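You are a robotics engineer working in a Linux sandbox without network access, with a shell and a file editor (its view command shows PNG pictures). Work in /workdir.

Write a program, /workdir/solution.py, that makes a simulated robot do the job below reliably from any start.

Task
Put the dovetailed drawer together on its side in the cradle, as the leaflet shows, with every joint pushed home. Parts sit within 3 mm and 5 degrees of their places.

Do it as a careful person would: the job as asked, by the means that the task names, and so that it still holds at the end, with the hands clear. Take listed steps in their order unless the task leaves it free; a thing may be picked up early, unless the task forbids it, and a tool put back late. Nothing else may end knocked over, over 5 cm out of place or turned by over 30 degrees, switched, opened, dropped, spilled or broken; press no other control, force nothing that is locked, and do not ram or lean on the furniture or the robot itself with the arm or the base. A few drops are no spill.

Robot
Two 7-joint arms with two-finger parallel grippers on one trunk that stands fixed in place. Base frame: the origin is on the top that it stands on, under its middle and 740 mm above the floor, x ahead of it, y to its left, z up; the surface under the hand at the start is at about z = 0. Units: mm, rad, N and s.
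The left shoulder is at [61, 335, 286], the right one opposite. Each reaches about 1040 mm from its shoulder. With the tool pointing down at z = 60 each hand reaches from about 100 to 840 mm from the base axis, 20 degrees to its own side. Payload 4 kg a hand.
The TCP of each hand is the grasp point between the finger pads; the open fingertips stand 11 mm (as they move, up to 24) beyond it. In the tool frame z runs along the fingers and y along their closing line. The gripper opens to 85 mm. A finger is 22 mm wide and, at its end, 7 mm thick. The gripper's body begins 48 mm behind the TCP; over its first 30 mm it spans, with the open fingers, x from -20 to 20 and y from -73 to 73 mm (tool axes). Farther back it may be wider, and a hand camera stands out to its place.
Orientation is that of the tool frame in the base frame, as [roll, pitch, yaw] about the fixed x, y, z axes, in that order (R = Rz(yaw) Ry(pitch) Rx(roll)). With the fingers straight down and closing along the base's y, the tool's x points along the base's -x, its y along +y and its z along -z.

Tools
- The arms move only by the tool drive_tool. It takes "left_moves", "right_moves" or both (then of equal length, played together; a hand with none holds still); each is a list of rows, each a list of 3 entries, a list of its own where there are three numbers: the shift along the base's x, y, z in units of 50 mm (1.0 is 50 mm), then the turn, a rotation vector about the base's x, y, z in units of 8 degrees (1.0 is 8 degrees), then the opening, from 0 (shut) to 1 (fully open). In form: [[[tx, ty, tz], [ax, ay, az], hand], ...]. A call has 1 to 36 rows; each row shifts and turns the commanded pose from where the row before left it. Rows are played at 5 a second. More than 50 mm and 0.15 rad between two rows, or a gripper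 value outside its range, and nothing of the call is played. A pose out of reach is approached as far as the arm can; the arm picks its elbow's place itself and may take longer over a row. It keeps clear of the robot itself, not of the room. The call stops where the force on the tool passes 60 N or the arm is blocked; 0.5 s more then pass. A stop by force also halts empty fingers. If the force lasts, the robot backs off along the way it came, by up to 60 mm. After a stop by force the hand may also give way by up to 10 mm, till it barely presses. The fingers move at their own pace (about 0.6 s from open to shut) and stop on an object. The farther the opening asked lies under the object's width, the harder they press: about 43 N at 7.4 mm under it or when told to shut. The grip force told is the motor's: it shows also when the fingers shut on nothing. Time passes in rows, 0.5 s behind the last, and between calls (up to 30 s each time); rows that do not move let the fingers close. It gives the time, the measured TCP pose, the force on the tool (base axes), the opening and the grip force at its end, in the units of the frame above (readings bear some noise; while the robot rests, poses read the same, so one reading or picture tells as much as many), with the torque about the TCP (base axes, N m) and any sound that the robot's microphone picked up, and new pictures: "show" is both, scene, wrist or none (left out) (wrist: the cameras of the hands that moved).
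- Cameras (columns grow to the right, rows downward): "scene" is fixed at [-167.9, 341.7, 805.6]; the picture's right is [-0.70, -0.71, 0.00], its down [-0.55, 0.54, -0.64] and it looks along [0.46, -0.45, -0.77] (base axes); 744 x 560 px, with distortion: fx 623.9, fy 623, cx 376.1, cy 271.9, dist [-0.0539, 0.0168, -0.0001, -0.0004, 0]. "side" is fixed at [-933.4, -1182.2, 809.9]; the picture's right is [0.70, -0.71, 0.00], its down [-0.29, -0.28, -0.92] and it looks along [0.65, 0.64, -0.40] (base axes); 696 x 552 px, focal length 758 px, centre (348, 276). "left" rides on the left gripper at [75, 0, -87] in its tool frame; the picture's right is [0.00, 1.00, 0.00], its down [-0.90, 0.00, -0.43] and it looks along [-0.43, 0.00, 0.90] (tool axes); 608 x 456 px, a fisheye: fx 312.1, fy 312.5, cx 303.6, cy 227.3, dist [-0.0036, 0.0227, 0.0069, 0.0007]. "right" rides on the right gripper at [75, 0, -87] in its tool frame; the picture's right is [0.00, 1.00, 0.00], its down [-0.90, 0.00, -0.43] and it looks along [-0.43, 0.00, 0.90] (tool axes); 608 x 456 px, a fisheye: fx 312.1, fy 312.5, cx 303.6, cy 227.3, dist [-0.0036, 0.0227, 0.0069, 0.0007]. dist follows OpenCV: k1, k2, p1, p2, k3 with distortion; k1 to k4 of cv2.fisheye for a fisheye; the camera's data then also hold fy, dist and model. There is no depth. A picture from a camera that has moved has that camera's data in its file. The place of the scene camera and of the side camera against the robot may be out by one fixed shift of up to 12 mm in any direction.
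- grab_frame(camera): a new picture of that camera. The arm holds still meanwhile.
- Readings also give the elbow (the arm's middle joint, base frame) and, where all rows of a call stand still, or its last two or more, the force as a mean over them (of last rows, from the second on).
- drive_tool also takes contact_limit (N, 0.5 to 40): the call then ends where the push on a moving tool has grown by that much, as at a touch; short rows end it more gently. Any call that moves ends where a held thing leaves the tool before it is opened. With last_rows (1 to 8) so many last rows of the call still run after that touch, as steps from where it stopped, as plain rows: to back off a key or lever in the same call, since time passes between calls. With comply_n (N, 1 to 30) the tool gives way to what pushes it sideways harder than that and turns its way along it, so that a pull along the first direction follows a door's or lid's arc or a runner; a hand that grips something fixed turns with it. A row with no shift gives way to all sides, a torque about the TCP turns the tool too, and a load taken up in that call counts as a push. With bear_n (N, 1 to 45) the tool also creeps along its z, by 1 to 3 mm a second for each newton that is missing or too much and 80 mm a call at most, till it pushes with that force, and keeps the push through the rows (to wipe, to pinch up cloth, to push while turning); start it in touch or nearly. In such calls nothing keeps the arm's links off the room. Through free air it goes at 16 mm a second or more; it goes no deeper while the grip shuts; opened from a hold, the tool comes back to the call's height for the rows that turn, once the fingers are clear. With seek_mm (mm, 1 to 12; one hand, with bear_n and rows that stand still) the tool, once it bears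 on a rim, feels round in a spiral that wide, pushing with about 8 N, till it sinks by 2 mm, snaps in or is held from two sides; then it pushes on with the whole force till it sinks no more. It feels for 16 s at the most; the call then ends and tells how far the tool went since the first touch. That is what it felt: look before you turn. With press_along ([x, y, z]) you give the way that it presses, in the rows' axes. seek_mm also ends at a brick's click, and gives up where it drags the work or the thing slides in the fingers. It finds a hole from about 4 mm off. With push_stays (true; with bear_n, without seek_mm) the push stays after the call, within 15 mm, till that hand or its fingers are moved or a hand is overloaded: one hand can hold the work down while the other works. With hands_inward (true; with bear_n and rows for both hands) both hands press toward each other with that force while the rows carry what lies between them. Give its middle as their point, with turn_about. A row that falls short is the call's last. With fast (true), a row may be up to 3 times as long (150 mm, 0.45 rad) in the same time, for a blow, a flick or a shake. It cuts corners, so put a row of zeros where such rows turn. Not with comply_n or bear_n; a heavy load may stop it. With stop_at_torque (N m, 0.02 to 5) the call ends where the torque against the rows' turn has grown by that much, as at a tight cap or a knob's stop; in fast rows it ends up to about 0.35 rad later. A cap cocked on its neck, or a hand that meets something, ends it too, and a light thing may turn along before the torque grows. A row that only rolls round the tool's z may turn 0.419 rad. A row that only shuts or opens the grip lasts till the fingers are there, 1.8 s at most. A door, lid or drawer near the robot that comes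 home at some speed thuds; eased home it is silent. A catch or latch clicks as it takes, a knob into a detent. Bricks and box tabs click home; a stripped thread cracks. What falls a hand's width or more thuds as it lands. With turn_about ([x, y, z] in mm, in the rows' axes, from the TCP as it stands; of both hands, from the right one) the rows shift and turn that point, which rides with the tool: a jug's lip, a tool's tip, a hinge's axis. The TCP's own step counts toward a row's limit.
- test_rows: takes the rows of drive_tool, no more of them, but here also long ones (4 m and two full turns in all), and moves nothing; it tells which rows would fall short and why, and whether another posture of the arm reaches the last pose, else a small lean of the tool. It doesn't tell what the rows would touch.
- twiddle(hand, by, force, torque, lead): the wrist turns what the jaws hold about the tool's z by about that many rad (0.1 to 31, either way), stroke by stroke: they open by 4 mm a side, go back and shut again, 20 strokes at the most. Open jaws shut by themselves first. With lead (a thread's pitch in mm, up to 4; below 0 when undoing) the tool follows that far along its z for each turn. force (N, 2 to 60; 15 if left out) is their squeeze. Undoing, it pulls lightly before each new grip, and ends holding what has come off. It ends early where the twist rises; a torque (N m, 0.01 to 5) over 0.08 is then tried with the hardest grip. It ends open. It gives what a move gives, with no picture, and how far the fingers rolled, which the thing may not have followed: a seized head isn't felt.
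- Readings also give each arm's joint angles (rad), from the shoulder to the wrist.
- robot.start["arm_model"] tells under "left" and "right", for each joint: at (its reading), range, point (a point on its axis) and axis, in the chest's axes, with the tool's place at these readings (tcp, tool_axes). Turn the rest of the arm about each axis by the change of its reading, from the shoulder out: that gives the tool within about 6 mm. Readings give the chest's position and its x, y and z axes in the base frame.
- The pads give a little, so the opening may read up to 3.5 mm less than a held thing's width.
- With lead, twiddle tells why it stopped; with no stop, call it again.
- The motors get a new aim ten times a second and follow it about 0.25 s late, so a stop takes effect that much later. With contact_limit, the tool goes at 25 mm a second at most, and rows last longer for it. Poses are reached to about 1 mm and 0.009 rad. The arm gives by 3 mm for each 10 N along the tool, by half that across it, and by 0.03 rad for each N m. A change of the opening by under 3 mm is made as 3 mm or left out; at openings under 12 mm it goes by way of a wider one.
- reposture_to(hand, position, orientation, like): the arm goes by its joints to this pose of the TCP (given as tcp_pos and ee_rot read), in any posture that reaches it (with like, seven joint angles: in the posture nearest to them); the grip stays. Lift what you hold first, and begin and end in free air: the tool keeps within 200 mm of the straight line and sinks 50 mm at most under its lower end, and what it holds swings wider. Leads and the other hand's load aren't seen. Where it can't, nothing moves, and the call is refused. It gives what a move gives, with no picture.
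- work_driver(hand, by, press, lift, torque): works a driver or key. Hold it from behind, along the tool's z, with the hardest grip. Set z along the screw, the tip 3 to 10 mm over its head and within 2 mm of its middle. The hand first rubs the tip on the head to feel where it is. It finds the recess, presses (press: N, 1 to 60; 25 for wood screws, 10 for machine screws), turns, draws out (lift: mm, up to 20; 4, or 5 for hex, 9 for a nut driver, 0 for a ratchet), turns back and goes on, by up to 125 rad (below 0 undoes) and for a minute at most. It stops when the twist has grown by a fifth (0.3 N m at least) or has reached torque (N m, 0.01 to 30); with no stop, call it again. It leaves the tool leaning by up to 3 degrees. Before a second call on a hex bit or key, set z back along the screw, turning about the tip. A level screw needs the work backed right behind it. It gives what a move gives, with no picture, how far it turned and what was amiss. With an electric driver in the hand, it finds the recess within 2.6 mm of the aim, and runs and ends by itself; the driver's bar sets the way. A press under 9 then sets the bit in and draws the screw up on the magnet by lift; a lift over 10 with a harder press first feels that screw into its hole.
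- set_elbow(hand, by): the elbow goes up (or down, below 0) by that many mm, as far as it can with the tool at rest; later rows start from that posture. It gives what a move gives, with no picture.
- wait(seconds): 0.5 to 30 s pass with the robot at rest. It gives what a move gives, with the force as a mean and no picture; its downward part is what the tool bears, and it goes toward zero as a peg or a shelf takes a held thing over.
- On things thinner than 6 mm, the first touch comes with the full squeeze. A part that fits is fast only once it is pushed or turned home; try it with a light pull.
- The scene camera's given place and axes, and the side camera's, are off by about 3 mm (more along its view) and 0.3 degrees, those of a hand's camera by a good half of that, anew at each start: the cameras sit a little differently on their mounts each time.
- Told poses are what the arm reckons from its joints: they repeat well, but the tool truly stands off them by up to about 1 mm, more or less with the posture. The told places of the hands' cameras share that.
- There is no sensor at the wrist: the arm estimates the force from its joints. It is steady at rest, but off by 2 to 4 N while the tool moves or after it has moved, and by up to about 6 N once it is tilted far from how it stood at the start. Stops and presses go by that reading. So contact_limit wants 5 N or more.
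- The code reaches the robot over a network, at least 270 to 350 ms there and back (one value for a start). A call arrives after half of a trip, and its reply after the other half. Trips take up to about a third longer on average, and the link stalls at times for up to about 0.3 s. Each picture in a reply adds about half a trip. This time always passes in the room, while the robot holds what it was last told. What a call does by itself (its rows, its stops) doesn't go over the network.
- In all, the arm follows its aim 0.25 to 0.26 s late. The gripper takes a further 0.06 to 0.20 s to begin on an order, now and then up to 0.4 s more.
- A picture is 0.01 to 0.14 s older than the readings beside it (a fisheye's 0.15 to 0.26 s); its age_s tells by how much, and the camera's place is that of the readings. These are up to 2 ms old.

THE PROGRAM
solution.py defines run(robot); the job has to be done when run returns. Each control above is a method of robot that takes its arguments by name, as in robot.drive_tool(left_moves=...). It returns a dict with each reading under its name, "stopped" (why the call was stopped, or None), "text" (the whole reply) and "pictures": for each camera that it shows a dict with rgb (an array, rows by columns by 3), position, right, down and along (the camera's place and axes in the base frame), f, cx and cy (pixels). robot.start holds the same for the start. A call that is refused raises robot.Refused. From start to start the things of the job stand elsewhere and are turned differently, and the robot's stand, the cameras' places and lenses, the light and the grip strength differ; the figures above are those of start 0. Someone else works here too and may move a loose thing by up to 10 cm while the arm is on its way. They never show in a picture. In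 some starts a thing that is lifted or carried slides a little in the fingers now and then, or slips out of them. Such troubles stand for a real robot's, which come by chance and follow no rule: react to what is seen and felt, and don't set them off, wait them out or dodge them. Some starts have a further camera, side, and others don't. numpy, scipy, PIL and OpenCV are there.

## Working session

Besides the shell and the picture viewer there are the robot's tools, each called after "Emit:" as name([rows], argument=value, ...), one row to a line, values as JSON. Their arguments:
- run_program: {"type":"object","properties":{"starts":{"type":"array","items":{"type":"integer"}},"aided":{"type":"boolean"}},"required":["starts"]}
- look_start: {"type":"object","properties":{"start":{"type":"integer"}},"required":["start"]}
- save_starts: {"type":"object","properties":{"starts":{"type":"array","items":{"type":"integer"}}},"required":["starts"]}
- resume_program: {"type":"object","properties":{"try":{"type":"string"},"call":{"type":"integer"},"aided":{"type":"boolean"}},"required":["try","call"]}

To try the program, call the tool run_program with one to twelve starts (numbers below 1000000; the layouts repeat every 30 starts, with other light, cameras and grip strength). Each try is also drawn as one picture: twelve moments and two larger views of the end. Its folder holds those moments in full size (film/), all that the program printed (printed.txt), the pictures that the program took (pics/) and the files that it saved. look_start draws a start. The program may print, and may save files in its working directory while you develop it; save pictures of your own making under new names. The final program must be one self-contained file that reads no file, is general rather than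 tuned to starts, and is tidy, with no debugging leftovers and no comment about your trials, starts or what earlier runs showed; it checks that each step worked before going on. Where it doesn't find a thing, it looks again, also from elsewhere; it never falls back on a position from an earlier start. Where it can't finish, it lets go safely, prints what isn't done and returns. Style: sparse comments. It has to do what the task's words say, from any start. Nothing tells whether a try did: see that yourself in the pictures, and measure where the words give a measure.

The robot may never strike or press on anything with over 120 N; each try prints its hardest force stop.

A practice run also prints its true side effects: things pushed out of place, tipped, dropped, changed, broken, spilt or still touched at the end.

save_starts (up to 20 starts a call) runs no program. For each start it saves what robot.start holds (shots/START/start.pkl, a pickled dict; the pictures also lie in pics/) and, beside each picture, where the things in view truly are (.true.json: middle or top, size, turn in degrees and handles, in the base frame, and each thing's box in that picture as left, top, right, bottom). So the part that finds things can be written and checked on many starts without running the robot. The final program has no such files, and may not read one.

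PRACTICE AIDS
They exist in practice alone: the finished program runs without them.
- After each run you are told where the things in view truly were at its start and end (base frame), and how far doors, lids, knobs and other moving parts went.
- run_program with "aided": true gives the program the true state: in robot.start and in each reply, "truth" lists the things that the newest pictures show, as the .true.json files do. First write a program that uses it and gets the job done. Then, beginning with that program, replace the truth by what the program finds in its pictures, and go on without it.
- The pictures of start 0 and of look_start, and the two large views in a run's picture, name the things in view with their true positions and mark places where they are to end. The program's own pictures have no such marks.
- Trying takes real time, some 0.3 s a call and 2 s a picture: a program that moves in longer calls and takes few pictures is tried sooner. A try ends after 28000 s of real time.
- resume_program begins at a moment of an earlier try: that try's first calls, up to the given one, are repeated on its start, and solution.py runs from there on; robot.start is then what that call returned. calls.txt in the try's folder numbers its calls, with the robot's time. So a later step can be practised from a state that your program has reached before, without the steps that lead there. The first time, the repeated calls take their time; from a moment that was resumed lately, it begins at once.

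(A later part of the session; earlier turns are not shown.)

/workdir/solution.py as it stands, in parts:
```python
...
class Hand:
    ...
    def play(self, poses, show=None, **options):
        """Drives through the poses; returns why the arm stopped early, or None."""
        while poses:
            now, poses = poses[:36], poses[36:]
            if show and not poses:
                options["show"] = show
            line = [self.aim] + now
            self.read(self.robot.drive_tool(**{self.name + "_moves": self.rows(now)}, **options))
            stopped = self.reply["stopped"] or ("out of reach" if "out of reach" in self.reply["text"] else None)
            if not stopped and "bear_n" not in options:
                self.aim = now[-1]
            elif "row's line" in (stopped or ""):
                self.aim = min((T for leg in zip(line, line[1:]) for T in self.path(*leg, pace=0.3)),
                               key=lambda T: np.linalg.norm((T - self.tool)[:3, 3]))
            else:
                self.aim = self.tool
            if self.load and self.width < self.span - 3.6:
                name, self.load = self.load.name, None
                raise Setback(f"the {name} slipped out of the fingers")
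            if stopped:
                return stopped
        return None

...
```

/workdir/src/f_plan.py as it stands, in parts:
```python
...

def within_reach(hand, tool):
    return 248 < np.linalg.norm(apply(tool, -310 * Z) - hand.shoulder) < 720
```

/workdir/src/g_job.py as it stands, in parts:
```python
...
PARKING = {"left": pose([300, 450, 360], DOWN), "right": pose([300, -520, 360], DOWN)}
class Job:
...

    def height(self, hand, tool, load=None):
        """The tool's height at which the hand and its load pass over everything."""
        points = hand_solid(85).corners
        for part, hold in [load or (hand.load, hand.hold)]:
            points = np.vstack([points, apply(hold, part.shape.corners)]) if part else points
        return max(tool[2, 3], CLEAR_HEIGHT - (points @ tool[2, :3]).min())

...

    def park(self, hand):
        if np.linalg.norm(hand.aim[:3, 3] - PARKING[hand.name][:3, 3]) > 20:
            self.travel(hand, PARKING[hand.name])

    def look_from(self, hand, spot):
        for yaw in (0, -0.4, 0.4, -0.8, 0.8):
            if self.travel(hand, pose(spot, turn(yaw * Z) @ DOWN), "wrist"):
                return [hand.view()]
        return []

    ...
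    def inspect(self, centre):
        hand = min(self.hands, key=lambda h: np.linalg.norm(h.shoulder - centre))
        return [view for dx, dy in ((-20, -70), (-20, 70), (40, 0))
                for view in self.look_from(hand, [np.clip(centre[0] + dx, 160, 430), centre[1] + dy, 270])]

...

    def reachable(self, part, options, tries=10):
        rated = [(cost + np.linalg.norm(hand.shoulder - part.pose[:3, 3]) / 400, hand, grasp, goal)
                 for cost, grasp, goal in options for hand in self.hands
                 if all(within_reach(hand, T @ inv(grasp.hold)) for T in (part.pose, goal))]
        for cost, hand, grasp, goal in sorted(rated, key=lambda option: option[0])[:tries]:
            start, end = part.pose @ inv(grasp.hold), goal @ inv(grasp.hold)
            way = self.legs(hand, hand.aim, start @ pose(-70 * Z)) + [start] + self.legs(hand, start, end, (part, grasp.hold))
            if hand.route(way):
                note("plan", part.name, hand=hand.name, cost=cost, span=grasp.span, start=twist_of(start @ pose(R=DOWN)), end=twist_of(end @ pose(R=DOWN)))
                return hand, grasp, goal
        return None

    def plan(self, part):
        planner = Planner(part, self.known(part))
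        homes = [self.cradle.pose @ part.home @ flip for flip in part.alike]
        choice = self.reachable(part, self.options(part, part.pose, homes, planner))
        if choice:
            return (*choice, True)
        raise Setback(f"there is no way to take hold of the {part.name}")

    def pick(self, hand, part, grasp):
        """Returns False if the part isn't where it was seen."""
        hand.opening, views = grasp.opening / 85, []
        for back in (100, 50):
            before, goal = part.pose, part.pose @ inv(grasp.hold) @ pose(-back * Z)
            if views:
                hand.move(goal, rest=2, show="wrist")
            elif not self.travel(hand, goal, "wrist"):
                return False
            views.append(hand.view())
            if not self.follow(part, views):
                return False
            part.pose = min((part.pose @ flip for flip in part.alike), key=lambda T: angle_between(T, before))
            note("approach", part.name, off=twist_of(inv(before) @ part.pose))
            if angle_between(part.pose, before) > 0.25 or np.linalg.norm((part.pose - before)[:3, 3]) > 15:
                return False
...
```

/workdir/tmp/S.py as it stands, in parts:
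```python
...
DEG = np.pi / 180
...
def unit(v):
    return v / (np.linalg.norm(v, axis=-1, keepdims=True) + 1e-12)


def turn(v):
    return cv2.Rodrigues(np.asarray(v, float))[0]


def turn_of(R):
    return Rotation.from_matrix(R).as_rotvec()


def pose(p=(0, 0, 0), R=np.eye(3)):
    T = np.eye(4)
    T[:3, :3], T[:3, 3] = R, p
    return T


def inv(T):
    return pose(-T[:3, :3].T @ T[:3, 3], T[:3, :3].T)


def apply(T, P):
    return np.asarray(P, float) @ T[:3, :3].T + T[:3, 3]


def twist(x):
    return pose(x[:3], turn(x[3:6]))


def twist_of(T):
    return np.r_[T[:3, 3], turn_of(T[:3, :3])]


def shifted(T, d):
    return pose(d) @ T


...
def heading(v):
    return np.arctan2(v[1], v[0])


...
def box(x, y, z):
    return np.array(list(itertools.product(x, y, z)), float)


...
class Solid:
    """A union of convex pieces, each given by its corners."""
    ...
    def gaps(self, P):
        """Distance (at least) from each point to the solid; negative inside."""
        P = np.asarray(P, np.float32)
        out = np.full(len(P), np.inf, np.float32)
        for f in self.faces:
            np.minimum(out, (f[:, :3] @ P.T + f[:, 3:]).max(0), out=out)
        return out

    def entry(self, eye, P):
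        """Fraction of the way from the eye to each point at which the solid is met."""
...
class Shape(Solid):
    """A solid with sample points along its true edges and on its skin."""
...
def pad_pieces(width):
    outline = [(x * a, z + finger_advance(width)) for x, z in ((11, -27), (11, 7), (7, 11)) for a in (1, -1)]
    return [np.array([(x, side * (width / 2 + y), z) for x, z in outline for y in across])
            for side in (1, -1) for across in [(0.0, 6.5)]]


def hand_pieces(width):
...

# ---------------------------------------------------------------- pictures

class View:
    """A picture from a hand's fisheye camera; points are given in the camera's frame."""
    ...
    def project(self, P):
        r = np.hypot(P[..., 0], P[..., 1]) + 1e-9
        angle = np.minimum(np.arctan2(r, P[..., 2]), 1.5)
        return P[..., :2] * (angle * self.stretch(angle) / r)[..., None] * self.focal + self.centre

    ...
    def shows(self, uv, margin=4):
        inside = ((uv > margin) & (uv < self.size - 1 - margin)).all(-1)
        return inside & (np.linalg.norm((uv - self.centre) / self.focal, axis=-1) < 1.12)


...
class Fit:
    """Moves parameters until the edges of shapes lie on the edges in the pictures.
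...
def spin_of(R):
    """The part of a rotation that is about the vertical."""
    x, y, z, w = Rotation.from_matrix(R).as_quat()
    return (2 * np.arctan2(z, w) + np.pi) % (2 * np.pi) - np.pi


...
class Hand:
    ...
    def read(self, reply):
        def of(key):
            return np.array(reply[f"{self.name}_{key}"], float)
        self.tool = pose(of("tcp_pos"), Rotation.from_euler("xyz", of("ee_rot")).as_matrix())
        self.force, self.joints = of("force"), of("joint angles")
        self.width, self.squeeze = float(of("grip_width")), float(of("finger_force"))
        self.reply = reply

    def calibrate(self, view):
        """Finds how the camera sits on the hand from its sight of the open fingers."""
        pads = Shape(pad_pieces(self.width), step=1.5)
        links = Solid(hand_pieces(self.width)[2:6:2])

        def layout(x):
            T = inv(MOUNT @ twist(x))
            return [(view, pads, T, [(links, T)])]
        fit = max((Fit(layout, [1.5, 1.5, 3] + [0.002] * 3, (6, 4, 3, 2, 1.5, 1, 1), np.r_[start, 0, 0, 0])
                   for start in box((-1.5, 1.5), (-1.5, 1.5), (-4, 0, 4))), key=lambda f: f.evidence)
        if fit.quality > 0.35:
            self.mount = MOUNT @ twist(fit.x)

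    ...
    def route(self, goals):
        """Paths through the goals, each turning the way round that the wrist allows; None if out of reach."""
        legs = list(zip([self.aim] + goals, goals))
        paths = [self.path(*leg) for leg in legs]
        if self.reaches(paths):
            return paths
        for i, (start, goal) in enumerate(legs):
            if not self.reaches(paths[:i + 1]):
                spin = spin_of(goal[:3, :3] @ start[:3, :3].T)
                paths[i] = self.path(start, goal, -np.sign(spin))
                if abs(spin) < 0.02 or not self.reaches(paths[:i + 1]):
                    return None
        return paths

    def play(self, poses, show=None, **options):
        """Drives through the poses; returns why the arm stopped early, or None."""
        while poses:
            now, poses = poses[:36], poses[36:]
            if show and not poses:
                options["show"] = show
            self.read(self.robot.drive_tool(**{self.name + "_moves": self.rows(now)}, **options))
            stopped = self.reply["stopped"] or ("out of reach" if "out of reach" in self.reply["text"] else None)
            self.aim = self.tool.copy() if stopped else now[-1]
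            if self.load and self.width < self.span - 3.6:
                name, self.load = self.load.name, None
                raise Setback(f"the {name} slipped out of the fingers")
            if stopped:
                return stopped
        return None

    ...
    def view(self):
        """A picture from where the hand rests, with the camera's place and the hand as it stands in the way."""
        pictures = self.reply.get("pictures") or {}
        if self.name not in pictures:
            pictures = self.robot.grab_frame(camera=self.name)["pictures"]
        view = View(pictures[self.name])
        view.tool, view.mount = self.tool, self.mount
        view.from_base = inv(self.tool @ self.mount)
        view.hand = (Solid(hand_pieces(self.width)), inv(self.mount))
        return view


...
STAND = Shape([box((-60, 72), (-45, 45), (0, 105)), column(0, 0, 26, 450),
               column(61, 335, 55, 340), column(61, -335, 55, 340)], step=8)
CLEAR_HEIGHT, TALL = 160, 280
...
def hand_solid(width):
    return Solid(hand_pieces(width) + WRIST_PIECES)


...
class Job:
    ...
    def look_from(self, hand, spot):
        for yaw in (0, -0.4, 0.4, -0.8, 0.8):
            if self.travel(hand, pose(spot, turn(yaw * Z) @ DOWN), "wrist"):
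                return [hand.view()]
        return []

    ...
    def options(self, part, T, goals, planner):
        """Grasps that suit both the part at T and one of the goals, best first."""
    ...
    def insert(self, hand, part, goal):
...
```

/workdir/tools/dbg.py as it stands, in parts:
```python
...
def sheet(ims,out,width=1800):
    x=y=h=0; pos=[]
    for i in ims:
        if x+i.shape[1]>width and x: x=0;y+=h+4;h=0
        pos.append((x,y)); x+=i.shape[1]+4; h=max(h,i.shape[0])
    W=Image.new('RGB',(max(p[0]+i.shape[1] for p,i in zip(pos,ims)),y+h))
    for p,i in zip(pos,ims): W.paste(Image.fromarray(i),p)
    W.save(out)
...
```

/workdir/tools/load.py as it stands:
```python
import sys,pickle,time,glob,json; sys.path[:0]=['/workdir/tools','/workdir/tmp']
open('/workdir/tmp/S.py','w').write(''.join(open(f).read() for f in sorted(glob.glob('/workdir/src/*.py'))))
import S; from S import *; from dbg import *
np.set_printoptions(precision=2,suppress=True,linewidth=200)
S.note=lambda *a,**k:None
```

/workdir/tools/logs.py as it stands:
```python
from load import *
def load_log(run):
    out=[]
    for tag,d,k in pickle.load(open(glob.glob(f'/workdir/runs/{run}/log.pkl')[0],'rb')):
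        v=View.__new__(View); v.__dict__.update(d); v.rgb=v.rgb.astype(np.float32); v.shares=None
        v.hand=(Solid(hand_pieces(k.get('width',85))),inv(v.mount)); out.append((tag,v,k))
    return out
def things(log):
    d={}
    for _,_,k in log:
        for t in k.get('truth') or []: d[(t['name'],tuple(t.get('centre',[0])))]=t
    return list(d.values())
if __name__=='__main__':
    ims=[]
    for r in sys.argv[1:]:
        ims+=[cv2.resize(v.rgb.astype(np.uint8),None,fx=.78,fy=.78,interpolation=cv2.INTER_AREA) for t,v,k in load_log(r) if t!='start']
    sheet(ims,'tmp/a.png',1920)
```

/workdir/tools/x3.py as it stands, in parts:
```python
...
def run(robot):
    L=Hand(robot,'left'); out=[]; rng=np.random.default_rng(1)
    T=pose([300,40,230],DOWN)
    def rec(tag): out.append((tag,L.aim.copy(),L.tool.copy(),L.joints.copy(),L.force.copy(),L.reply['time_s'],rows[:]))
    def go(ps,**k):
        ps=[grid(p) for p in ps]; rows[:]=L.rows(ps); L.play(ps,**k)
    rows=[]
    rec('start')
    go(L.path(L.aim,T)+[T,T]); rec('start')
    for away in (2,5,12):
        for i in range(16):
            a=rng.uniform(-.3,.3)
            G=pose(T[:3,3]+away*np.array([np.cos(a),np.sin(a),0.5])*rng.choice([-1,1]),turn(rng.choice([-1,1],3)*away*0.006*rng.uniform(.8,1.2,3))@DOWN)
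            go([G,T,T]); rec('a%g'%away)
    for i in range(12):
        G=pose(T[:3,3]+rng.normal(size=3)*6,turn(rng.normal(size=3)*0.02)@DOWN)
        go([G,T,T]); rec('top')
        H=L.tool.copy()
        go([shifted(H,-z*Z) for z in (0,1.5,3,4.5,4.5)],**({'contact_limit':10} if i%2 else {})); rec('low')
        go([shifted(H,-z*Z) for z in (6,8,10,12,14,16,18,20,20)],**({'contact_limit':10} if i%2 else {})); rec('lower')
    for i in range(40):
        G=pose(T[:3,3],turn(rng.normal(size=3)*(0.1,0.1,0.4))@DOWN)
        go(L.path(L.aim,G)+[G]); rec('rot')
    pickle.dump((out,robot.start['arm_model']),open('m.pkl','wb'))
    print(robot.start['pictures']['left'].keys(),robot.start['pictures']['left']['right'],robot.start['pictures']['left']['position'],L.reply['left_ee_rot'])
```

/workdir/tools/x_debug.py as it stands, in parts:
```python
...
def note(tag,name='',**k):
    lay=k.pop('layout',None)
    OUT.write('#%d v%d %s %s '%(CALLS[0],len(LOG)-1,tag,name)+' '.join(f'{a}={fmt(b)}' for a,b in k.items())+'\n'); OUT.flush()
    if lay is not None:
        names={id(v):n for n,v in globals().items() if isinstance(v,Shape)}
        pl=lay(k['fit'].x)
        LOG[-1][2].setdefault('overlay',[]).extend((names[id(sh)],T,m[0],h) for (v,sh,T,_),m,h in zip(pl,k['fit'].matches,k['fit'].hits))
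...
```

```bash
cd /workdir; cat > src/d_hand.py <<'E'


# ---------------------------------------------------------------- the arms

DOWN = np.diag([-1.0, 1.0, -1.0])
MOUNT = pose([75.1, 0, -87.6], turn([-0.349, -0.349, 1.5427]))


def spin_of(R):
    """The part of a rotation that is about the vertical."""
    x, y, z, w = Rotation.from_matrix(R).as_quat()
    return (2 * np.arctan2(z, w) + np.pi) % (2 * np.pi) - np.pi


def ball_joint(R):
    """Both sets of turns about z, y and z that make up a rotation."""
    a, b = heading(R[:, 2]), np.arccos(np.clip(R[2, 2], -1, 1))
    c = heading((turn(-b * Y) @ turn(-a * Z) @ R)[:, 0])
    return np.array([(a, b, c), (a - np.pi * np.sign(a), -b, c - np.pi * np.sign(c))])


class Arm:
    """The arm as two ball joints and an elbow, near enough to choose postures and foresee joint moves."""

    def __init__(self, model, chest):
        points = np.array(model["point"]) + chest
        self.shoulder, self.ranges = points[1], np.array(model["range"])
        self.lengths = np.linalg.norm(np.diff([*points[1::2], np.add(model["tcp"], chest)], axis=0), axis=1)
        self.flange = np.eye(3)
        self.flange = self.tool_at(model["at"])[:3, :3].T @ np.transpose(model["tool_axes"])

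    def tool_at(self, q):
        upper = turn(-q[0] * Z) @ turn(q[1] * Y) @ turn(q[2] * Z)
        fore = upper @ turn(q[3] * Y)
        hand = fore @ turn(q[4] * Z) @ turn(q[5] * Y) @ turn(q[6] * Z)
        return pose(self.shoulder + self.lengths @ [R[:, 2] for R in (upper, fore, hand)], hand @ self.flange)

    def joints_for(self, tool, swivel):
        a, b, c = self.lengths
        way = apply(tool, -c * Z) - self.shoulder
        d = np.linalg.norm(way)
        if not abs(a - b) < d < a + b:
            return None
        hinge = turn(swivel * way / d) @ unit(np.cross(Z, way))
        u = turn(-np.arccos((a * a + d * d - b * b) / (2 * a * d)) * hinge) @ way / d
        upper, bend = np.array([np.cross(hinge, u), hinge, u]).T, np.arccos((d * d - a * a - b * b) / (2 * a * b))
        shoulder = min(ball_joint(upper), key=lambda q: abs(q[2])) * (-1, 1, 1)
        wrist = min(ball_joint((upper @ turn(bend * Y)).T @ tool[:3, :3] @ self.flange.T), key=lambda q: abs(q[0]))
        return np.r_[shoulder, bend, wrist]

    def posture(self, tools):
        """The strain and the first joint angles of the best way to pass through these poses, elbow up."""
        best = np.inf, None
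        for swivel in (0, 0.25, -0.25, 0.5, -0.5):
            qs = [self.joints_for(tool, swivel) for tool in tools]
            if any(q is None for q in qs):
                break
            room = np.minimum(qs - self.ranges[:, 0], self.ranges[:, 1] - qs).min(0) / (1, 1, 1, 0.25, 1, 0.4, 1)
            strain = 2 * abs(swivel) + 0.15 / max(room.min(), 1e-3)
            if room.min() > 0.2 and np.ptp(qs, axis=0).max() < 2 and strain < best[0]:
                best = strain, qs[0]
            if room.min() > 0.6:
                break
        return best


class Setback(Exception):
    pass


class Hand:
    def __init__(self, robot, name):
        self.robot, self.name = robot, name
        self.arm = Arm(robot.start["arm_model"][name], np.array(robot.start["chest position"]))
        self.mount, self.load, self.hold, self.span = MOUNT, None, None, 0
        self.read(robot.start)
        self.aim, self.opening = self.tool, min(1.0, self.width / 85)

    def read(self, reply):
        def of(key):
            return np.array(reply[f"{self.name}_{key}"], float)
        self.tool = pose(of("tcp_pos"), Rotation.from_euler("xyz", of("ee_rot")).as_matrix())
        self.force, self.joints = of("force"), of("joint angles")
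        self.width, self.squeeze = float(of("grip_width")), float(of("finger_force"))
        self.reply = reply

    def calibrate(self, view):
        """Finds how the camera sits on the hand from its sight of the open fingers."""
        pads = Shape(pad_pieces(self.width), step=1.5)
        links = Solid(hand_pieces(self.width)[2:6:2])

        def layout(x):
            T = inv(MOUNT @ twist(x))
            return [(view, pads, T, [(links, T)])]
        fit = max((Fit(layout, [1.5, 1.5, 3] + [0.002] * 3, (6, 4, 3, 2, 1.5, 1, 1), np.r_[start, 0, 0, 0])
                   for start in box((-1.5, 1.5), (-1.5, 1.5), (-4, 0, 4))), key=lambda f: f.evidence)
        if fit.quality > 0.35:
            self.mount = MOUNT @ twist(fit.x)

    @staticmethod
    def path(start, goal, pace=45.0):
        shift, spin = (goal - start)[:3, 3], turn_of(goal[:3, :3] @ start[:3, :3].T)
        n = int(max(np.linalg.norm(shift) / pace, np.linalg.norm(spin) / 0.14)) + 1
        return [pose(start[:3, 3] + s * shift, turn(s * spin) @ start[:3, :3]) for s in np.arange(1, n + 1) / n]

    def rows(self, poses):
        # the robot keeps its aim to 0.1 mm, so only whole steps of that size are sent
        return [[((b[:3, 3].round(1) - a[:3, 3].round(1)) / 50).tolist(),
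                 (turn_of(b[:3, :3] @ a[:3, :3].T) / (8 * DEG)).tolist(), float(self.opening)]
                for a, b in zip([self.aim] + poses, poses)]

    def check_load(self):
        if self.load and self.width < self.span - 3.6:
            name, self.load = self.load.name, None
            raise Setback(f"the {name} slipped out of the fingers")

    def play(self, poses, show=None, **options):
        """Drives through the poses; returns why the arm stopped early, or None."""
        while poses:
            now, poses = poses[:36], poses[36:]
            if show and not poses:
                options["show"] = show
            line = [self.aim] + now
            self.read(self.robot.drive_tool(**{self.name + "_moves": self.rows(now)}, **options))
            stopped = self.reply["stopped"] or ("out of reach" if "out of reach" in self.reply["text"] else None)
            if not stopped and "bear_n" not in options:
                self.aim = now[-1]
            elif "row's line" in (stopped or ""):
                self.aim = min((T for leg in zip(line, line[1:]) for T in self.path(*leg, 0.3)),
                               key=lambda T: np.linalg.norm((T - self.tool)[:3, 3]))
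            else:
                self.aim = self.tool
            self.check_load()
            if stopped:
                return stopped
        return None

    def move(self, goal, pace=45.0, rest=1, **options):
        return self.play(self.path(self.aim, goal, pace) + [goal] * rest, **options)

    def swing(self, goal, joints):
        """Goes to the goal by the joints; False if the robot refuses."""
        try:
            self.read(self.robot.reposture_to(hand=self.name, position=goal[:3, 3].round(1).tolist(), like=joints.tolist(),
                                              orientation=Rotation.from_matrix(goal[:3, :3]).as_euler("xyz").tolist()))
        except self.robot.Refused as why:
            note("REFUSED", str(why))
            return False
        self.aim = self.tool if self.reply["stopped"] else goal
        self.check_load()
        return not self.reply["stopped"]

    def land(self, goal, probes, slack, rng):
        """Comes down on the goal anew until the probes (tool frame) miss their marks by less than the slack."""
        for again in range(30):
            away = pose(goal[:3, 3] + rng.uniform((-8, -2, 5), (-4, 2, 7)), turn(rng.uniform(-0.016, 0.016, 3)) @ goal[:3, :3])
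            self.play([away, shifted(goal, 3 * Z), goal, goal])
            off = twist_of(inv(self.aim) @ self.tool)
            self.aim = self.aim @ twist(off * (0.8 if np.linalg.norm(off * (1, 1, 1, 100, 100, 100)) > 1.5 else 0.15))
            miss = np.abs(apply(self.tool, probes) - apply(goal, probes))
            if (miss[:, :2] < np.multiply(slack, 1 + again / 15)).all():
                break
        note("land", tries=again + 1, miss=miss.max(0))

    def grip(self, width):
        self.opening = min(1.0, width / 85)
        return self.play([self.aim] * 4)

    def view(self):
        """A picture from where the hand rests, with the camera's place and the hand as it stands in the way."""
        pictures = self.reply.get("pictures") or {}
        if self.name not in pictures:
            pictures = self.robot.grab_frame(camera=self.name)["pictures"]
        view = View(pictures[self.name])
        view.tool, view.mount = self.tool, self.mount
        view.from_base = inv(self.tool @ self.mount)
        view.hand = (Solid(hand_pieces(self.width)), inv(self.mount))
        return view
E
python - <<'E'
s=open('/workdir/src/f_plan.py').read()
s=s[:s.index('\n\ndef within_reach')]
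open('/workdir/src/f_plan.py','w').write(s)
E
cat > tools/t15.py <<'E'
from load import *
class Rb:
    start=pickle.load(open('shots/0/start.pkl','rb'))
for n in ('left','right'):
    h=Hand(Rb,n); a=h.arm
    print(a.lengths,a.flange.round(2).ravel(),twist_of(inv(h.tool)@a.tool_at(h.joints)))
    t=time.time()
    for p in ((270,58,120),(320,160,120),(220,-220,120),(172,-435,20),(428,287,115),(132,136,110),(330,-230,100)):
        row=[]
        for yaw in (0,1.57,3.14,-1.57):
            T=pose(p,turn(yaw*Z)@DOWN); s,q=a.posture([shifted(T,150*Z),T])
            row.append('%.1f'%s+('' if q is None else ' q7 %.1f e%.0f'%(q[6],np.abs(a.tool_at(q)-shifted(T,150*Z)).max())))
        print(p,row)
    print(time.time()-t)
E
python tools/t15.py
```

```text
[420.77 314.44 309.5 ] [-1. -0. -0.  0. -1.  0. -0. -0.  1.] [-7.38  4.5   1.58  0.   -0.   -0.  ]
(270, 58, 120) ['0.2 q7 2.2 e0', '0.1 q7 0.6 e0', '0.1 q7 -0.9 e0', '0.3 q7 -2.5 e0']
(320, 160, 120) ['0.3 q7 2.5 e0', '0.1 q7 1.0 e0', '0.1 q7 -0.6 e0', '0.2 q7 -2.2 e0']
(220, -220, 120) ['0.1 q7 1.9 e0', '0.1 q7 0.3 e0', '0.1 q7 -1.3 e0', '1.0 q7 -2.7 e0']
(172, -435, 20) ['inf', 'inf', 'inf', 'inf']
(428, 287, 115) ['1.0 q7 2.8 e0', '0.1 q7 1.4 e0', '0.1 q7 -0.1 e0', '0.1 q7 -1.7 e0']
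(132, 136, 110) ['inf', 'inf', 'inf', 'inf']
(330, -230, 100) ['0.1 q7 2.0 e0', '0.1 q7 0.4 e0', '0.1 q7 -1.1 e0', '0.4 q7 -2.7 e0']
0.0154571533203125
[420.85 314.45 309.5 ] [-1.  0.  0. -0. -1. -0.  0. -0.  1.] [ -11.09 -111.69    8.42   -0.     -0.     -0.  ]
(270, 58, 120) ['0.2 q7 -2.1 e0', '0.4 q7 2.6 e0', '0.1 q7 1.1 e0', '0.1 q7 -0.5 e0']
(320, 160, 120) ['0.2 q7 -2.1 e0', '0.4 q7 2.6 e0', '0.1 q7 1.1 e0', '0.1 q7 -0.5 e0']
(220, -220, 120) ['inf', 'inf', 'inf', 'inf']
(172, -435, 20) ['inf', 'inf', 'inf', 'inf']
(428, 287, 115) ['inf', 'inf', 'inf', 'inf']
(132, 136, 110) ['0.1 q7 -1.7 e0', '1.1 q7 2.8 e0', '0.1 q7 1.4 e0', '0.1 q7 -0.2 e0']
(330, -230, 100) ['0.6 q7 -2.8 e0', '0.2 q7 1.9 e0', '0.2 q7 0.4 e0', '0.2 q7 -1.2 e0']
0.019814014434814453
```

```bash
cd /workdir; python - <<'E'
import pickle,numpy as np
for k in (0,1,2):
  s=pickle.load(open(f'shots/{k}/start.pkl','rb'))
  for h in ('left','right'):
    m=s['arm_model'][h]; a=m['axis'][1]
    print(h,np.round(m['at'],2),m['point'][:2],round(np.arctan2(a[1],a[0])-np.pi/2+m['at'][0],3),m['axis'][0],s[h+'_joint angles'],s['chest position'])
E
```

```text
left [ 0.12  0.33 -0.51  1.38  0.16  1.47  2.51] [[60.0, 330.0, -128.3], [60.7, 335.3, 0.0]] 0.0 [0.0, 0.0, -1.0] [0.122, 0.326, -0.513, 1.382, 0.161, 1.471, 2.512] [-0.1, -0.0, 285.8]
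right [-0.69  0.7  -1.45  1.62  0.7   1.45  2.32] [[60.0, -330.0, -128.3], [56.6, -334.1, 0.0]] -1.385 [0.0, 0.0, 1.0] [-0.693, 0.7, -1.45, 1.62, 0.702, 1.454, 2.321] [-0.1, -0.0, 285.8]
left [-0.83  0.61 -1.38  1.74  0.62  1.33  2.46] [[60.0, 330.0, -128.3], [56.0, 333.6, 0.0]] -0.0 [0.0, 0.0, -1.0] [-0.827, 0.607, -1.384, 1.737, 0.616, 1.328, 2.456] [-0.0, -0.2, 285.8]
right [ 0.68  0.41  0.17  1.5  -0.07  1.24  2.65] [[60.0, -330.0, -128.3], [63.4, -334.2, 0.0]] 1.352 [0.0, 0.0, 1.0] [0.675, 0.407, 0.171, 1.503, -0.07, 1.237, 2.646] [-0.0, -0.2, 285.8]
left [ 0.23  0.55  0.88  1.34 -0.41  1.44 -2.52] [[60.0, 330.0, -128.3], [61.2, 335.2, 0.0]] -0.0 [0.0, 0.0, -1.0] [0.234, 0.546, 0.876, 1.337, -0.414, 1.443, -2.522] [0.0, 0.1, 285.8]
right [ 0.2   0.45 -0.52  1.5   0.23  1.25  2.39] [[60.0, -330.0, -128.3], [61.1, -335.3, 0.0]] 0.407 [0.0, 0.0, 1.0] [0.204, 0.445, -0.518, 1.499, 0.229, 1.255, 2.391] [0.0, 0.1, 285.8]
```

```bash
cd /workdir; python - <<'E'
s=open('/workdir/src/d_hand.py').read()
s=s.replace('''        points = np.array(model["point"]) + chest
        self.shoulder, self.ranges = points[1], np.array(model["range"])
        self.lengths = np.linalg.norm(np.diff([*points[1::2], np.add(model["tcp"], chest)], axis=0), axis=1)
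        self.flange = np.eye(3)
''','''        points = np.array(model["point"]) + chest
        links = np.diff([points[0], *points[1::2], np.add(model["tcp"], chest)], axis=0)
        self.shoulder, self.ranges = np.r_[points[0, :2], points[1, 2]], np.array(model["range"])
        self.lengths, self.signs, self.flange = np.linalg.norm(links[1:], axis=1), np.ones(7), np.eye(3)
        self.signs[::2] = np.sign((links * model["axis"][::2]).sum(1))
''')
s=s.replace('''        upper = turn(-q[0] * Z) @''','''        q = self.signs * q
        upper = turn(q[0] * Z) @''')
s=s.replace("key=lambda q: abs(q[2])) * (-1, 1, 1)","key=lambda q: abs(q[2]))").replace("return np.r_[shoulder, bend, wrist]","return self.signs * np.r_[shoulder, bend, wrist]")
open('/workdir/src/d_hand.py','w').write(s)
E
python tools/t15.py | grep -v "^("; python - <<'E'
import sys; sys.path.insert(0,'/workdir/tools')
from load import *
for k in range(0,30,5):
    class Rb: start=pickle.load(open(f'shots/{k}/start.pkl','rb'))
    for n in ('left','right'):
        h=Hand(Rb,n); print(h.arm.signs.astype(int),(h.tool-h.arm.tool_at(h.joints))[:3,3].round(),end=' ')
    print()
E
```

```text
[420.77 314.44 309.5 ] [-1. -0. -0.  0. -1.  0. -0. -0.  1.] [-6.67 -0.8   1.58  0.   -0.   -0.  ]
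0.015149593353271484
[420.85 314.45 309.5 ] [-1. -0.  0.  0. -1.  0.  0.  0.  1.] [-14.31   1.04   8.36   0.    -0.     0.  ]
0.01793074607849121
[-1  1  1  1  1  1  1] [-7.  1.  2.] [ 1  1 -1  1 -1  1 -1] [-14.  -1.   8.] 
[-1  1  1  1  1  1  1] [-11.   1.   8.] [ 1  1 -1  1 -1  1 -1] [-7. -1.  3.] 
[-1  1  1  1  1  1  1] [-5.  2.  2.] [ 1  1 -1  1 -1  1 -1] [ 9.  1. -6.] 
[-1  1  1  1  1  1  1] [-9.  1.  3.] [ 1  1 -1  1 -1  1 -1] [-11.   0.   6.] 
[-1  1  1  1  1  1  1] [11. -2. -4.] [ 1  1 -1  1 -1  1 -1] [-6. -1.  2.] 
[-1  1  1  1  1  1  1] [-7.  2.  2.] [ 1  1 -1  1 -1  1 -1] [-14.  -2.   8.] 
```

```bash
cd /workdir; export OMP_NUM_THREADS=1 OPENBLAS_NUM_THREADS=1; cat > tools/t16.py <<'E'
from logs import *
c=[]
for r in sorted(glob.glob('runs/01[23]_*')):
    r=r.split('/')[1]
    for i,(t,v,k) in enumerate(load_log(r)):
        for n,sg in (('back',1),('front',-1)):
            T=k['things'][n][0]
            if T is None or k['load']==n: continue
            C=v.from_base@T; P=apply(C,[20,sg*6,52]); uv=v.project(P); eye=inv(C)[:3,3]-[20,0,52]
            so,Sx=v.hand
            if v.shows(uv,15) and so.entry(inv(Sx)[:3,3],apply(inv(Sx),P[None]))[0]>1 and sg*unit(eye)[1]>0.35: c.append((n,np.linalg.norm(P),r,i,uv,v.rgb))
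ims=[]
for n in ('back','front'):
  for _,d,r,i,uv,rgb in sorted([x for x in c if x[0]==n],key=lambda x:x[1])[:4]:
    print(n,d,r,i); M=np.array([[7,0,230-7*uv[0]],[0,7,230-7*uv[1]]])
    ims.append(cv2.warpAffine((255*(rgb/255)**0.8).astype(np.uint8),M,(460,460),flags=cv2.INTER_CUBIC))
sheet(ims,'tmp/a.png',1860)
E
python tools/t16.py
```

```text
back 173.2348224860298 013_start69 41
back 173.3036653738436 013_start69 39
back 178.39649603921953 013_start69 46
back 180.62709741548971 013_start69 45
front 166.41650423409183 013_start66 42
front 172.80348954341005 013_start66 47
front 174.664220404456 013_start69 36
front 174.75773149503362 013_start66 40
```

View /workdir/tmp/a.png

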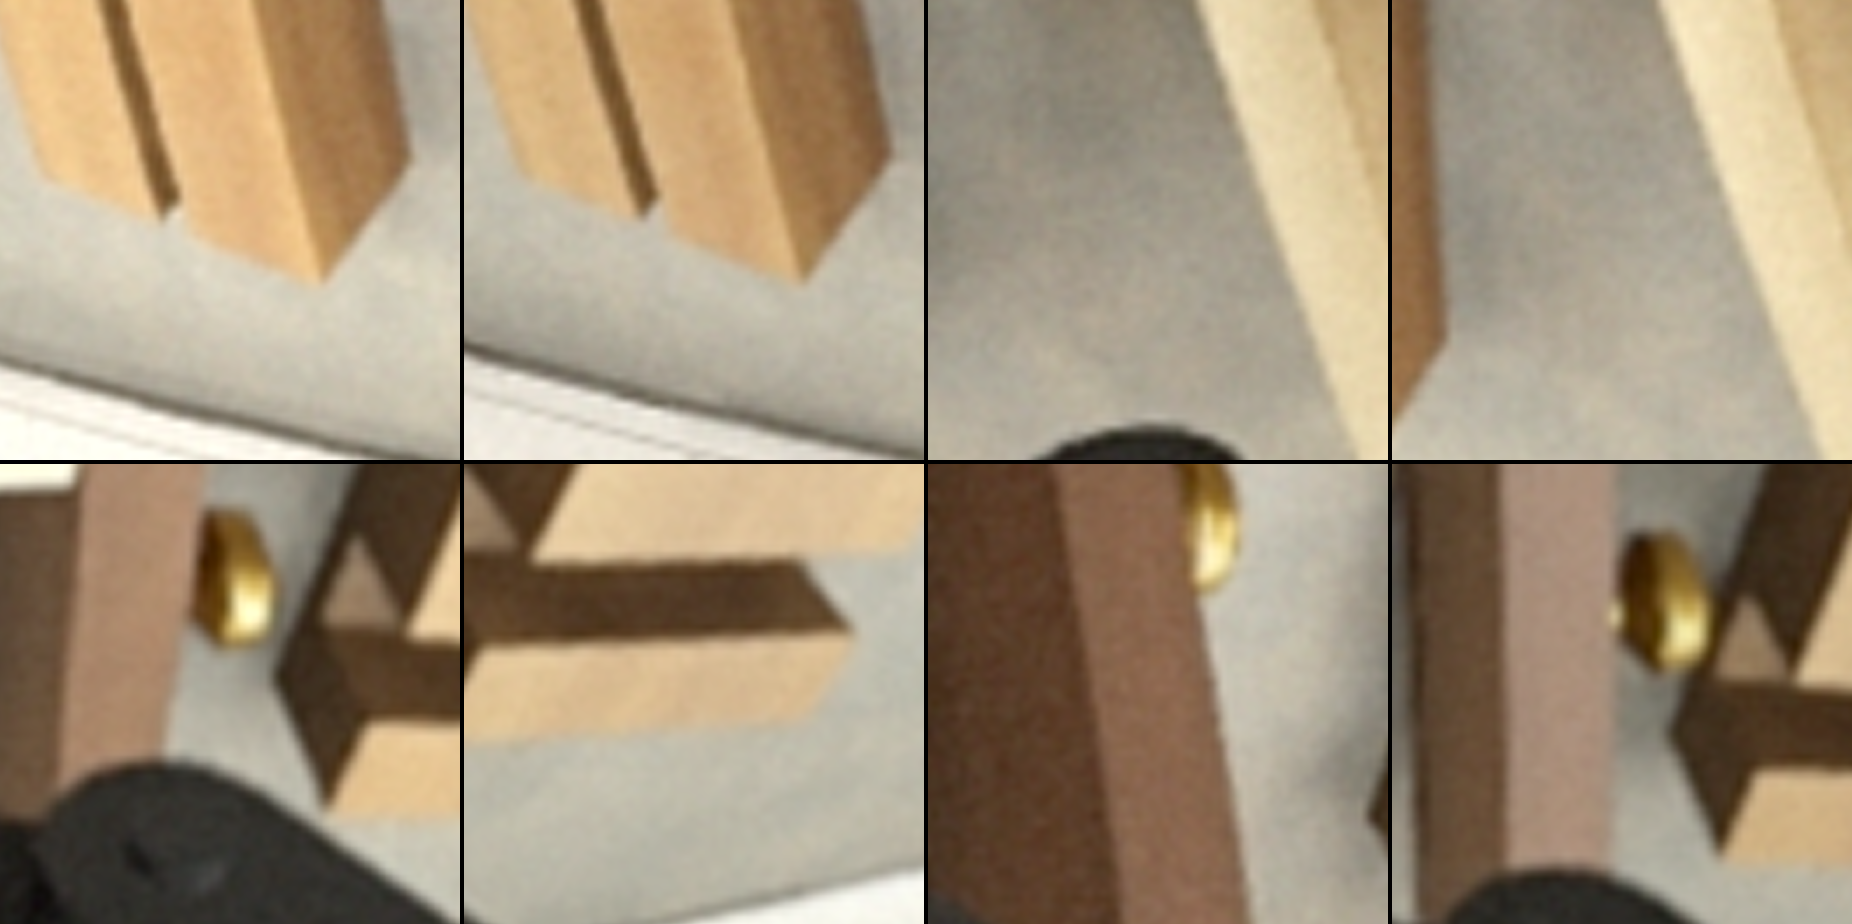

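```bash
cd /workdir; python - <<'E'
s=open('/workdir/src/g_job.py').read()
a=s.index('    def height(self'); b=s.index('    def park(self')
s=s[:a]+'''    @staticmethod
    def bulk(load=None, hold=None):
        """Corners of the hand and its load, in the tool's frame."""
        points = hand_solid(85).corners
        return np.vstack([points, apply(hold, load.bounds)]) if load else points

    @staticmethod
    def raised(tool, bulk, extra=0):
        """The pose above, at which the hand and its load pass over everything."""
        return shifted(tool, max(0, CLEAR_HEIGHT + extra - apply(tool, bulk)[:, 2].min()) * Z)

    def sweeps_clear(self, hand, start, end, bulk):
        swept = np.array([apply(hand.arm.tool_at(q), bulk) for q in np.linspace(start, end, 16)])
        low = swept[swept[..., 2] < TALL]
        return swept[..., 2].min() > CLEAR_HEIGHT - 22 and STAND.gaps(swept.reshape(-1, 3)).min() > 8 and \\
            low[:, 0].max(initial=0) < max(swept[[0, -1], :, 0].max(), 400) + 15

    def travel(self, hand, goal, *then, show=None):
        """Up, across and down to the goal, in a posture that suits the poses to come; False if out of reach."""
        for other in self.hands:
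            if other is not hand and goal is not PARKING[hand.name]:
                self.park(other)
        bulk = self.bulk(hand.load, hand.hold)
        for extra in (0, 45, 90, 135, 180, 225):
            start, end = (self.raised(T, bulk, extra) for T in (hand.aim, goal))
            joints = hand.arm.posture([end, goal, *then])[1]
            if joints is None:
                return False
            if np.abs(joints - hand.joints).max() < 0.45:
                way = hand.path(hand.aim, start) + [start] + hand.path(start, end) + [end]
                break
            if start[2, 3] > hand.aim[2, 3] + 1:
                self.drive(hand, hand.path(hand.aim, start))
            if self.sweeps_clear(hand, hand.joints, joints, bulk) and hand.swing(end, joints):
                way = []
                break
        else:
            return False
        note("travel", hand.name, extra=extra, swing=not way, off=twist_of(inv(end) @ hand.tool) if not way else 0, dq=hand.joints - joints, t=hand.reply["time_s"])
        self.drive(hand, way + hand.path(end, goal) + [goal], show)
        return True

    @staticmethod
    def drive(hand, poses, show=None, **options):
        stopped = hand.play(poses, show, **options)
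        if stopped:
            raise Setback(f"the {hand.name} hand was stopped on its way: {stopped}")

'''+s[b:]
s=s.replace('''turn(yaw * Z) @ DOWN), "wrist"):''','''turn(yaw * Z) @ DOWN), show="wrist"):''').replace('h.shoulder','h.arm.shoulder')
a=s.index('    def reachable(self'); b=s.index('    def plan(self')
s=s[:a]+'''    def reachable(self, part, options):
        """The hand, grasp and goal that cost least, the strain on the arm included."""
        best = np.inf, None
        for (cost, grasp, goal), hand in itertools.product(options, self.hands):
            if cost < best[0]:
                start, end = (T @ inv(grasp.hold) for T in (part.pose, goal))
                bulk = self.bulk(part, grasp.hold)
                cost += np.linalg.norm(hand.arm.shoulder - start[:3, 3]) / 500
                cost += hand.arm.posture([start @ pose(-100 * Z), start, self.raised(start, bulk)])[0]
                cost += hand.arm.posture([self.raised(end, bulk), end])[0]
                best = min(best, (cost, (hand, grasp, goal)), key=lambda option: option[0])
        if best[1]:
            hand, grasp, goal = best[1]
            note("plan", part.name, hand=hand.name, cost=best[0], span=grasp.span, start=twist_of(part.pose @ inv(grasp.hold) @ pose(R=DOWN)), end=twist_of(goal @ inv(grasp.hold) @ pose(R=DOWN)))
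        return best[1]

'''+s[b:]
s=s.replace('''elif not self.travel(hand, goal, "wrist"):''','''elif not self.travel(hand, goal, goal @ pose(back * Z), show="wrist"):''')
open('/workdir/src/g_job.py','w').write(s)
E
cat > tools/e2.py <<'E'
def experiment(job,hand):
    hand.grip(85)
    F=job.cradle.pose
    for sg in (-1,1):
        tip=apply(F,[19,sg*83,106])
        for yaw,el in ((0,0.9),(0.35,1.2)):
            d=turn(yaw*Z)@np.array([0,sg*np.cos(el),-np.sin(el)])
            # camera looks along d; picture's down is toward the tool
            z=turn(-0.55*unit(np.cross(Z,d)))@d; z=unit(z); 
            y=unit(np.cross(Z,d)); R=np.array([np.cross(y,z),y,z]).T
            T=pose(tip-d*125-R@[75,0,-87],R)
            print(sg,T[:3,3],R[:,2],R[:,0],apply(T,hand_solid(85).corners)[:,2].min())
            T=shifted(T,max(0,128-apply(T,hand_solid(85).corners)[:,2].min())*Z)
            print(job.travel(hand,T,show='wrist')); hand.view()
E
python tools/resume.py 013_start69 27 tools/e2.py
```

```text
call 82 left None
```

```bash
cd /workdir; cat > tools/e2.py <<'E'
def experiment(job,hand):
    hand.grip(85)
    F=job.cradle.pose
    for sg in (-1,1):
        tip=apply(F,[19,sg*83,106])
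        for ahead in (20,75):
            T=pose(tip+[0,sg*(75-ahead),18],turn(sg*90*DEG*Z)@DOWN)
            print(T[:3,0],job.travel(hand,T,show='wrist')); hand.view()
    job.park(hand)
    job.look_from(job.hands[0],[300,-100,300])
E
python tools/resume.py 013_start69 27 tools/e2.py
```

```text
call 82 left None
```

Emit:
resume_program(try="013_start69", call=82)

```text
start 69: the program ran to its end; ended at 243 s after 15 calls; force stops 0; side effects: none; picture: runs/018_start69/film.png
truly, at the start (base frame, mm): drawer front middle [414.0, 63.0, 60.0], turned 31.0 degrees; drawer back middle [395.0, 214.0, 68.0], turned 4.0 degrees; drawer bottom middle [337.0, -227.0, 60.0], turned -13.0 degrees; divider middle [296.0, 208.0, 60.0], turned 4.0 degrees; divider middle [346.0, 211.0, 60.0], turned 4.0 degrees; upper drawer side middle [326.0, -429.0, 13.0], turned -38.0 degrees; drawer leaflet middle [573.0, -193.0, 133.0], turned -90.0 degrees; slotted block middle [321.0, 209.0, 15.0], turned 4.0 degrees; carton leaflet middle [581.0, 305.0, 133.0], turned 90.0 degrees; slim diamond middle [420.0, 325.0, 10.0], turned -83.0 degrees; panel block middle [337.0, -230.0, 15.0], turned -103.0 degrees; slim diamond middle [325.0, 372.0, 10.0], turned -86.0 degrees; lower drawer side middle [270.0, -30.0, 15.0], turned -90.0 degrees; slim diamond middle [230.0, 325.0, 10.0], turned -96.0 degrees; slim diamond middle [420.0, 420.0, 10.0], turned -99.0 degrees; board rest middle [299.0, -376.0, 7.0], turned -83.0 degrees
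truly, at the end (base frame, mm): drawer front middle [269.0, 69.0, 69.0], turned -90.0 degrees; drawer back middle [269.0, -119.0, 69.0], turned -90.0 degrees; drawer bottom middle [337.0, -227.0, 60.0], turned -13.0 degrees; divider middle [296.0, 208.0, 60.0], turned 4.0 degrees; divider middle [346.0, 211.0, 60.0], turned 4.0 degrees; upper drawer side middle [326.0, -429.0, 13.0], turned -38.0 degrees; lower drawer side middle [269.0, -30.0, 15.0], turned -90.0 degrees; panel block middle [337.0, -230.0, 15.0], turned -103.0 degrees; drawer leaflet middle [573.0, -193.0, 133.0], turned -90.0 degrees; slim diamond middle [230.0, 420.0, 10.0], turned -82.0 degrees; slim diamond middle [325.0, 372.0, 10.0], turned -86.0 degrees; slim diamond middle [420.0, 420.0, 10.0], turned -99.0 degrees; slim diamond middle [230.0, 325.0, 10.0], turned -96.0 degrees; ten-sided frame middle [285.0, 600.0, 12.0], turned -90.0 degrees; slim diamond middle [420.0, 325.0, 10.0], turned -83.0 degrees; board rest middle [299.0, -376.0, 7.0], turned -83.0 degrees
[-0.  1.  0.] True
[-0.  1.  0.] True
[-0. -1.  0.] True
[-0. -1.  0.] True
fitted [1, 1, 0, 0, 0, 0] calls 15 views 5
```

```bash
cd /workdir; export OMP_NUM_THREADS=1 OPENBLAS_NUM_THREADS=1; cat runs/018*/notes.txt | cut -c1-250; cat > tools/t16.py <<'E'
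from logs import *
ims=[]
for i,(t,v,k) in enumerate(load_log(sys.argv[1])[:4]):
    n,sg=(('back',1),('front',-1))[i//2]
    C=v.from_base@k['things'][n][0]; uv=v.project(apply(C,[14,sg*6,52])); M=np.array([[6.5,0,330-6.5*uv[0]],[0,6.5,260-6.5*uv[1]]])
    ims.append(cv2.warpAffine((255*(v.rgb/255)**0.9).astype(np.uint8),M,(660,520),flags=cv2.INTER_CUBIC))
sheet(ims,'tmp/a.png',1330)
E
python tools/t16.py 018_start69
```

```text
#3 v-1 travel left extra=45 swing=True off=[0.26 -0.05 -0.15 | -2 2 4] dq=[ 0.02  0.    0.03 -0.   -0.02  0.    0.02] t=203.80
#4 v0 travel left extra=0 swing=False off=0 dq=[ 0.07  0.14  0.04 -0.16 -0.03  0.02 -0.02] t=205.20
#7 v1 travel left extra=0 swing=True off=[-0.46 -0.16 -0.25 | 2 3 -2] dq=[-0.04 -0.   -0.03  0.    0.01 -0.   -0.  ] t=219.70
#8 v2 travel left extra=0 swing=False off=0 dq=[-0.15 -0.02 -0.04  0.17  0.01 -0.15  0.1 ] t=220.90
#12 v3 travel left extra=45 swing=True off=[0.60 0.20 -0.10 | 2 -0 -2] dq=[ 0.02 -0.    0.03  0.    0.    0.    0.  ] t=236.30
#14 v3 travel right extra=0 swing=True off=[0.10 0.40 0.30 | -1 -0 0] dq=[-0.03  0.   -0.04 -0.    0.    0.   -0.  ] t=241.30
```

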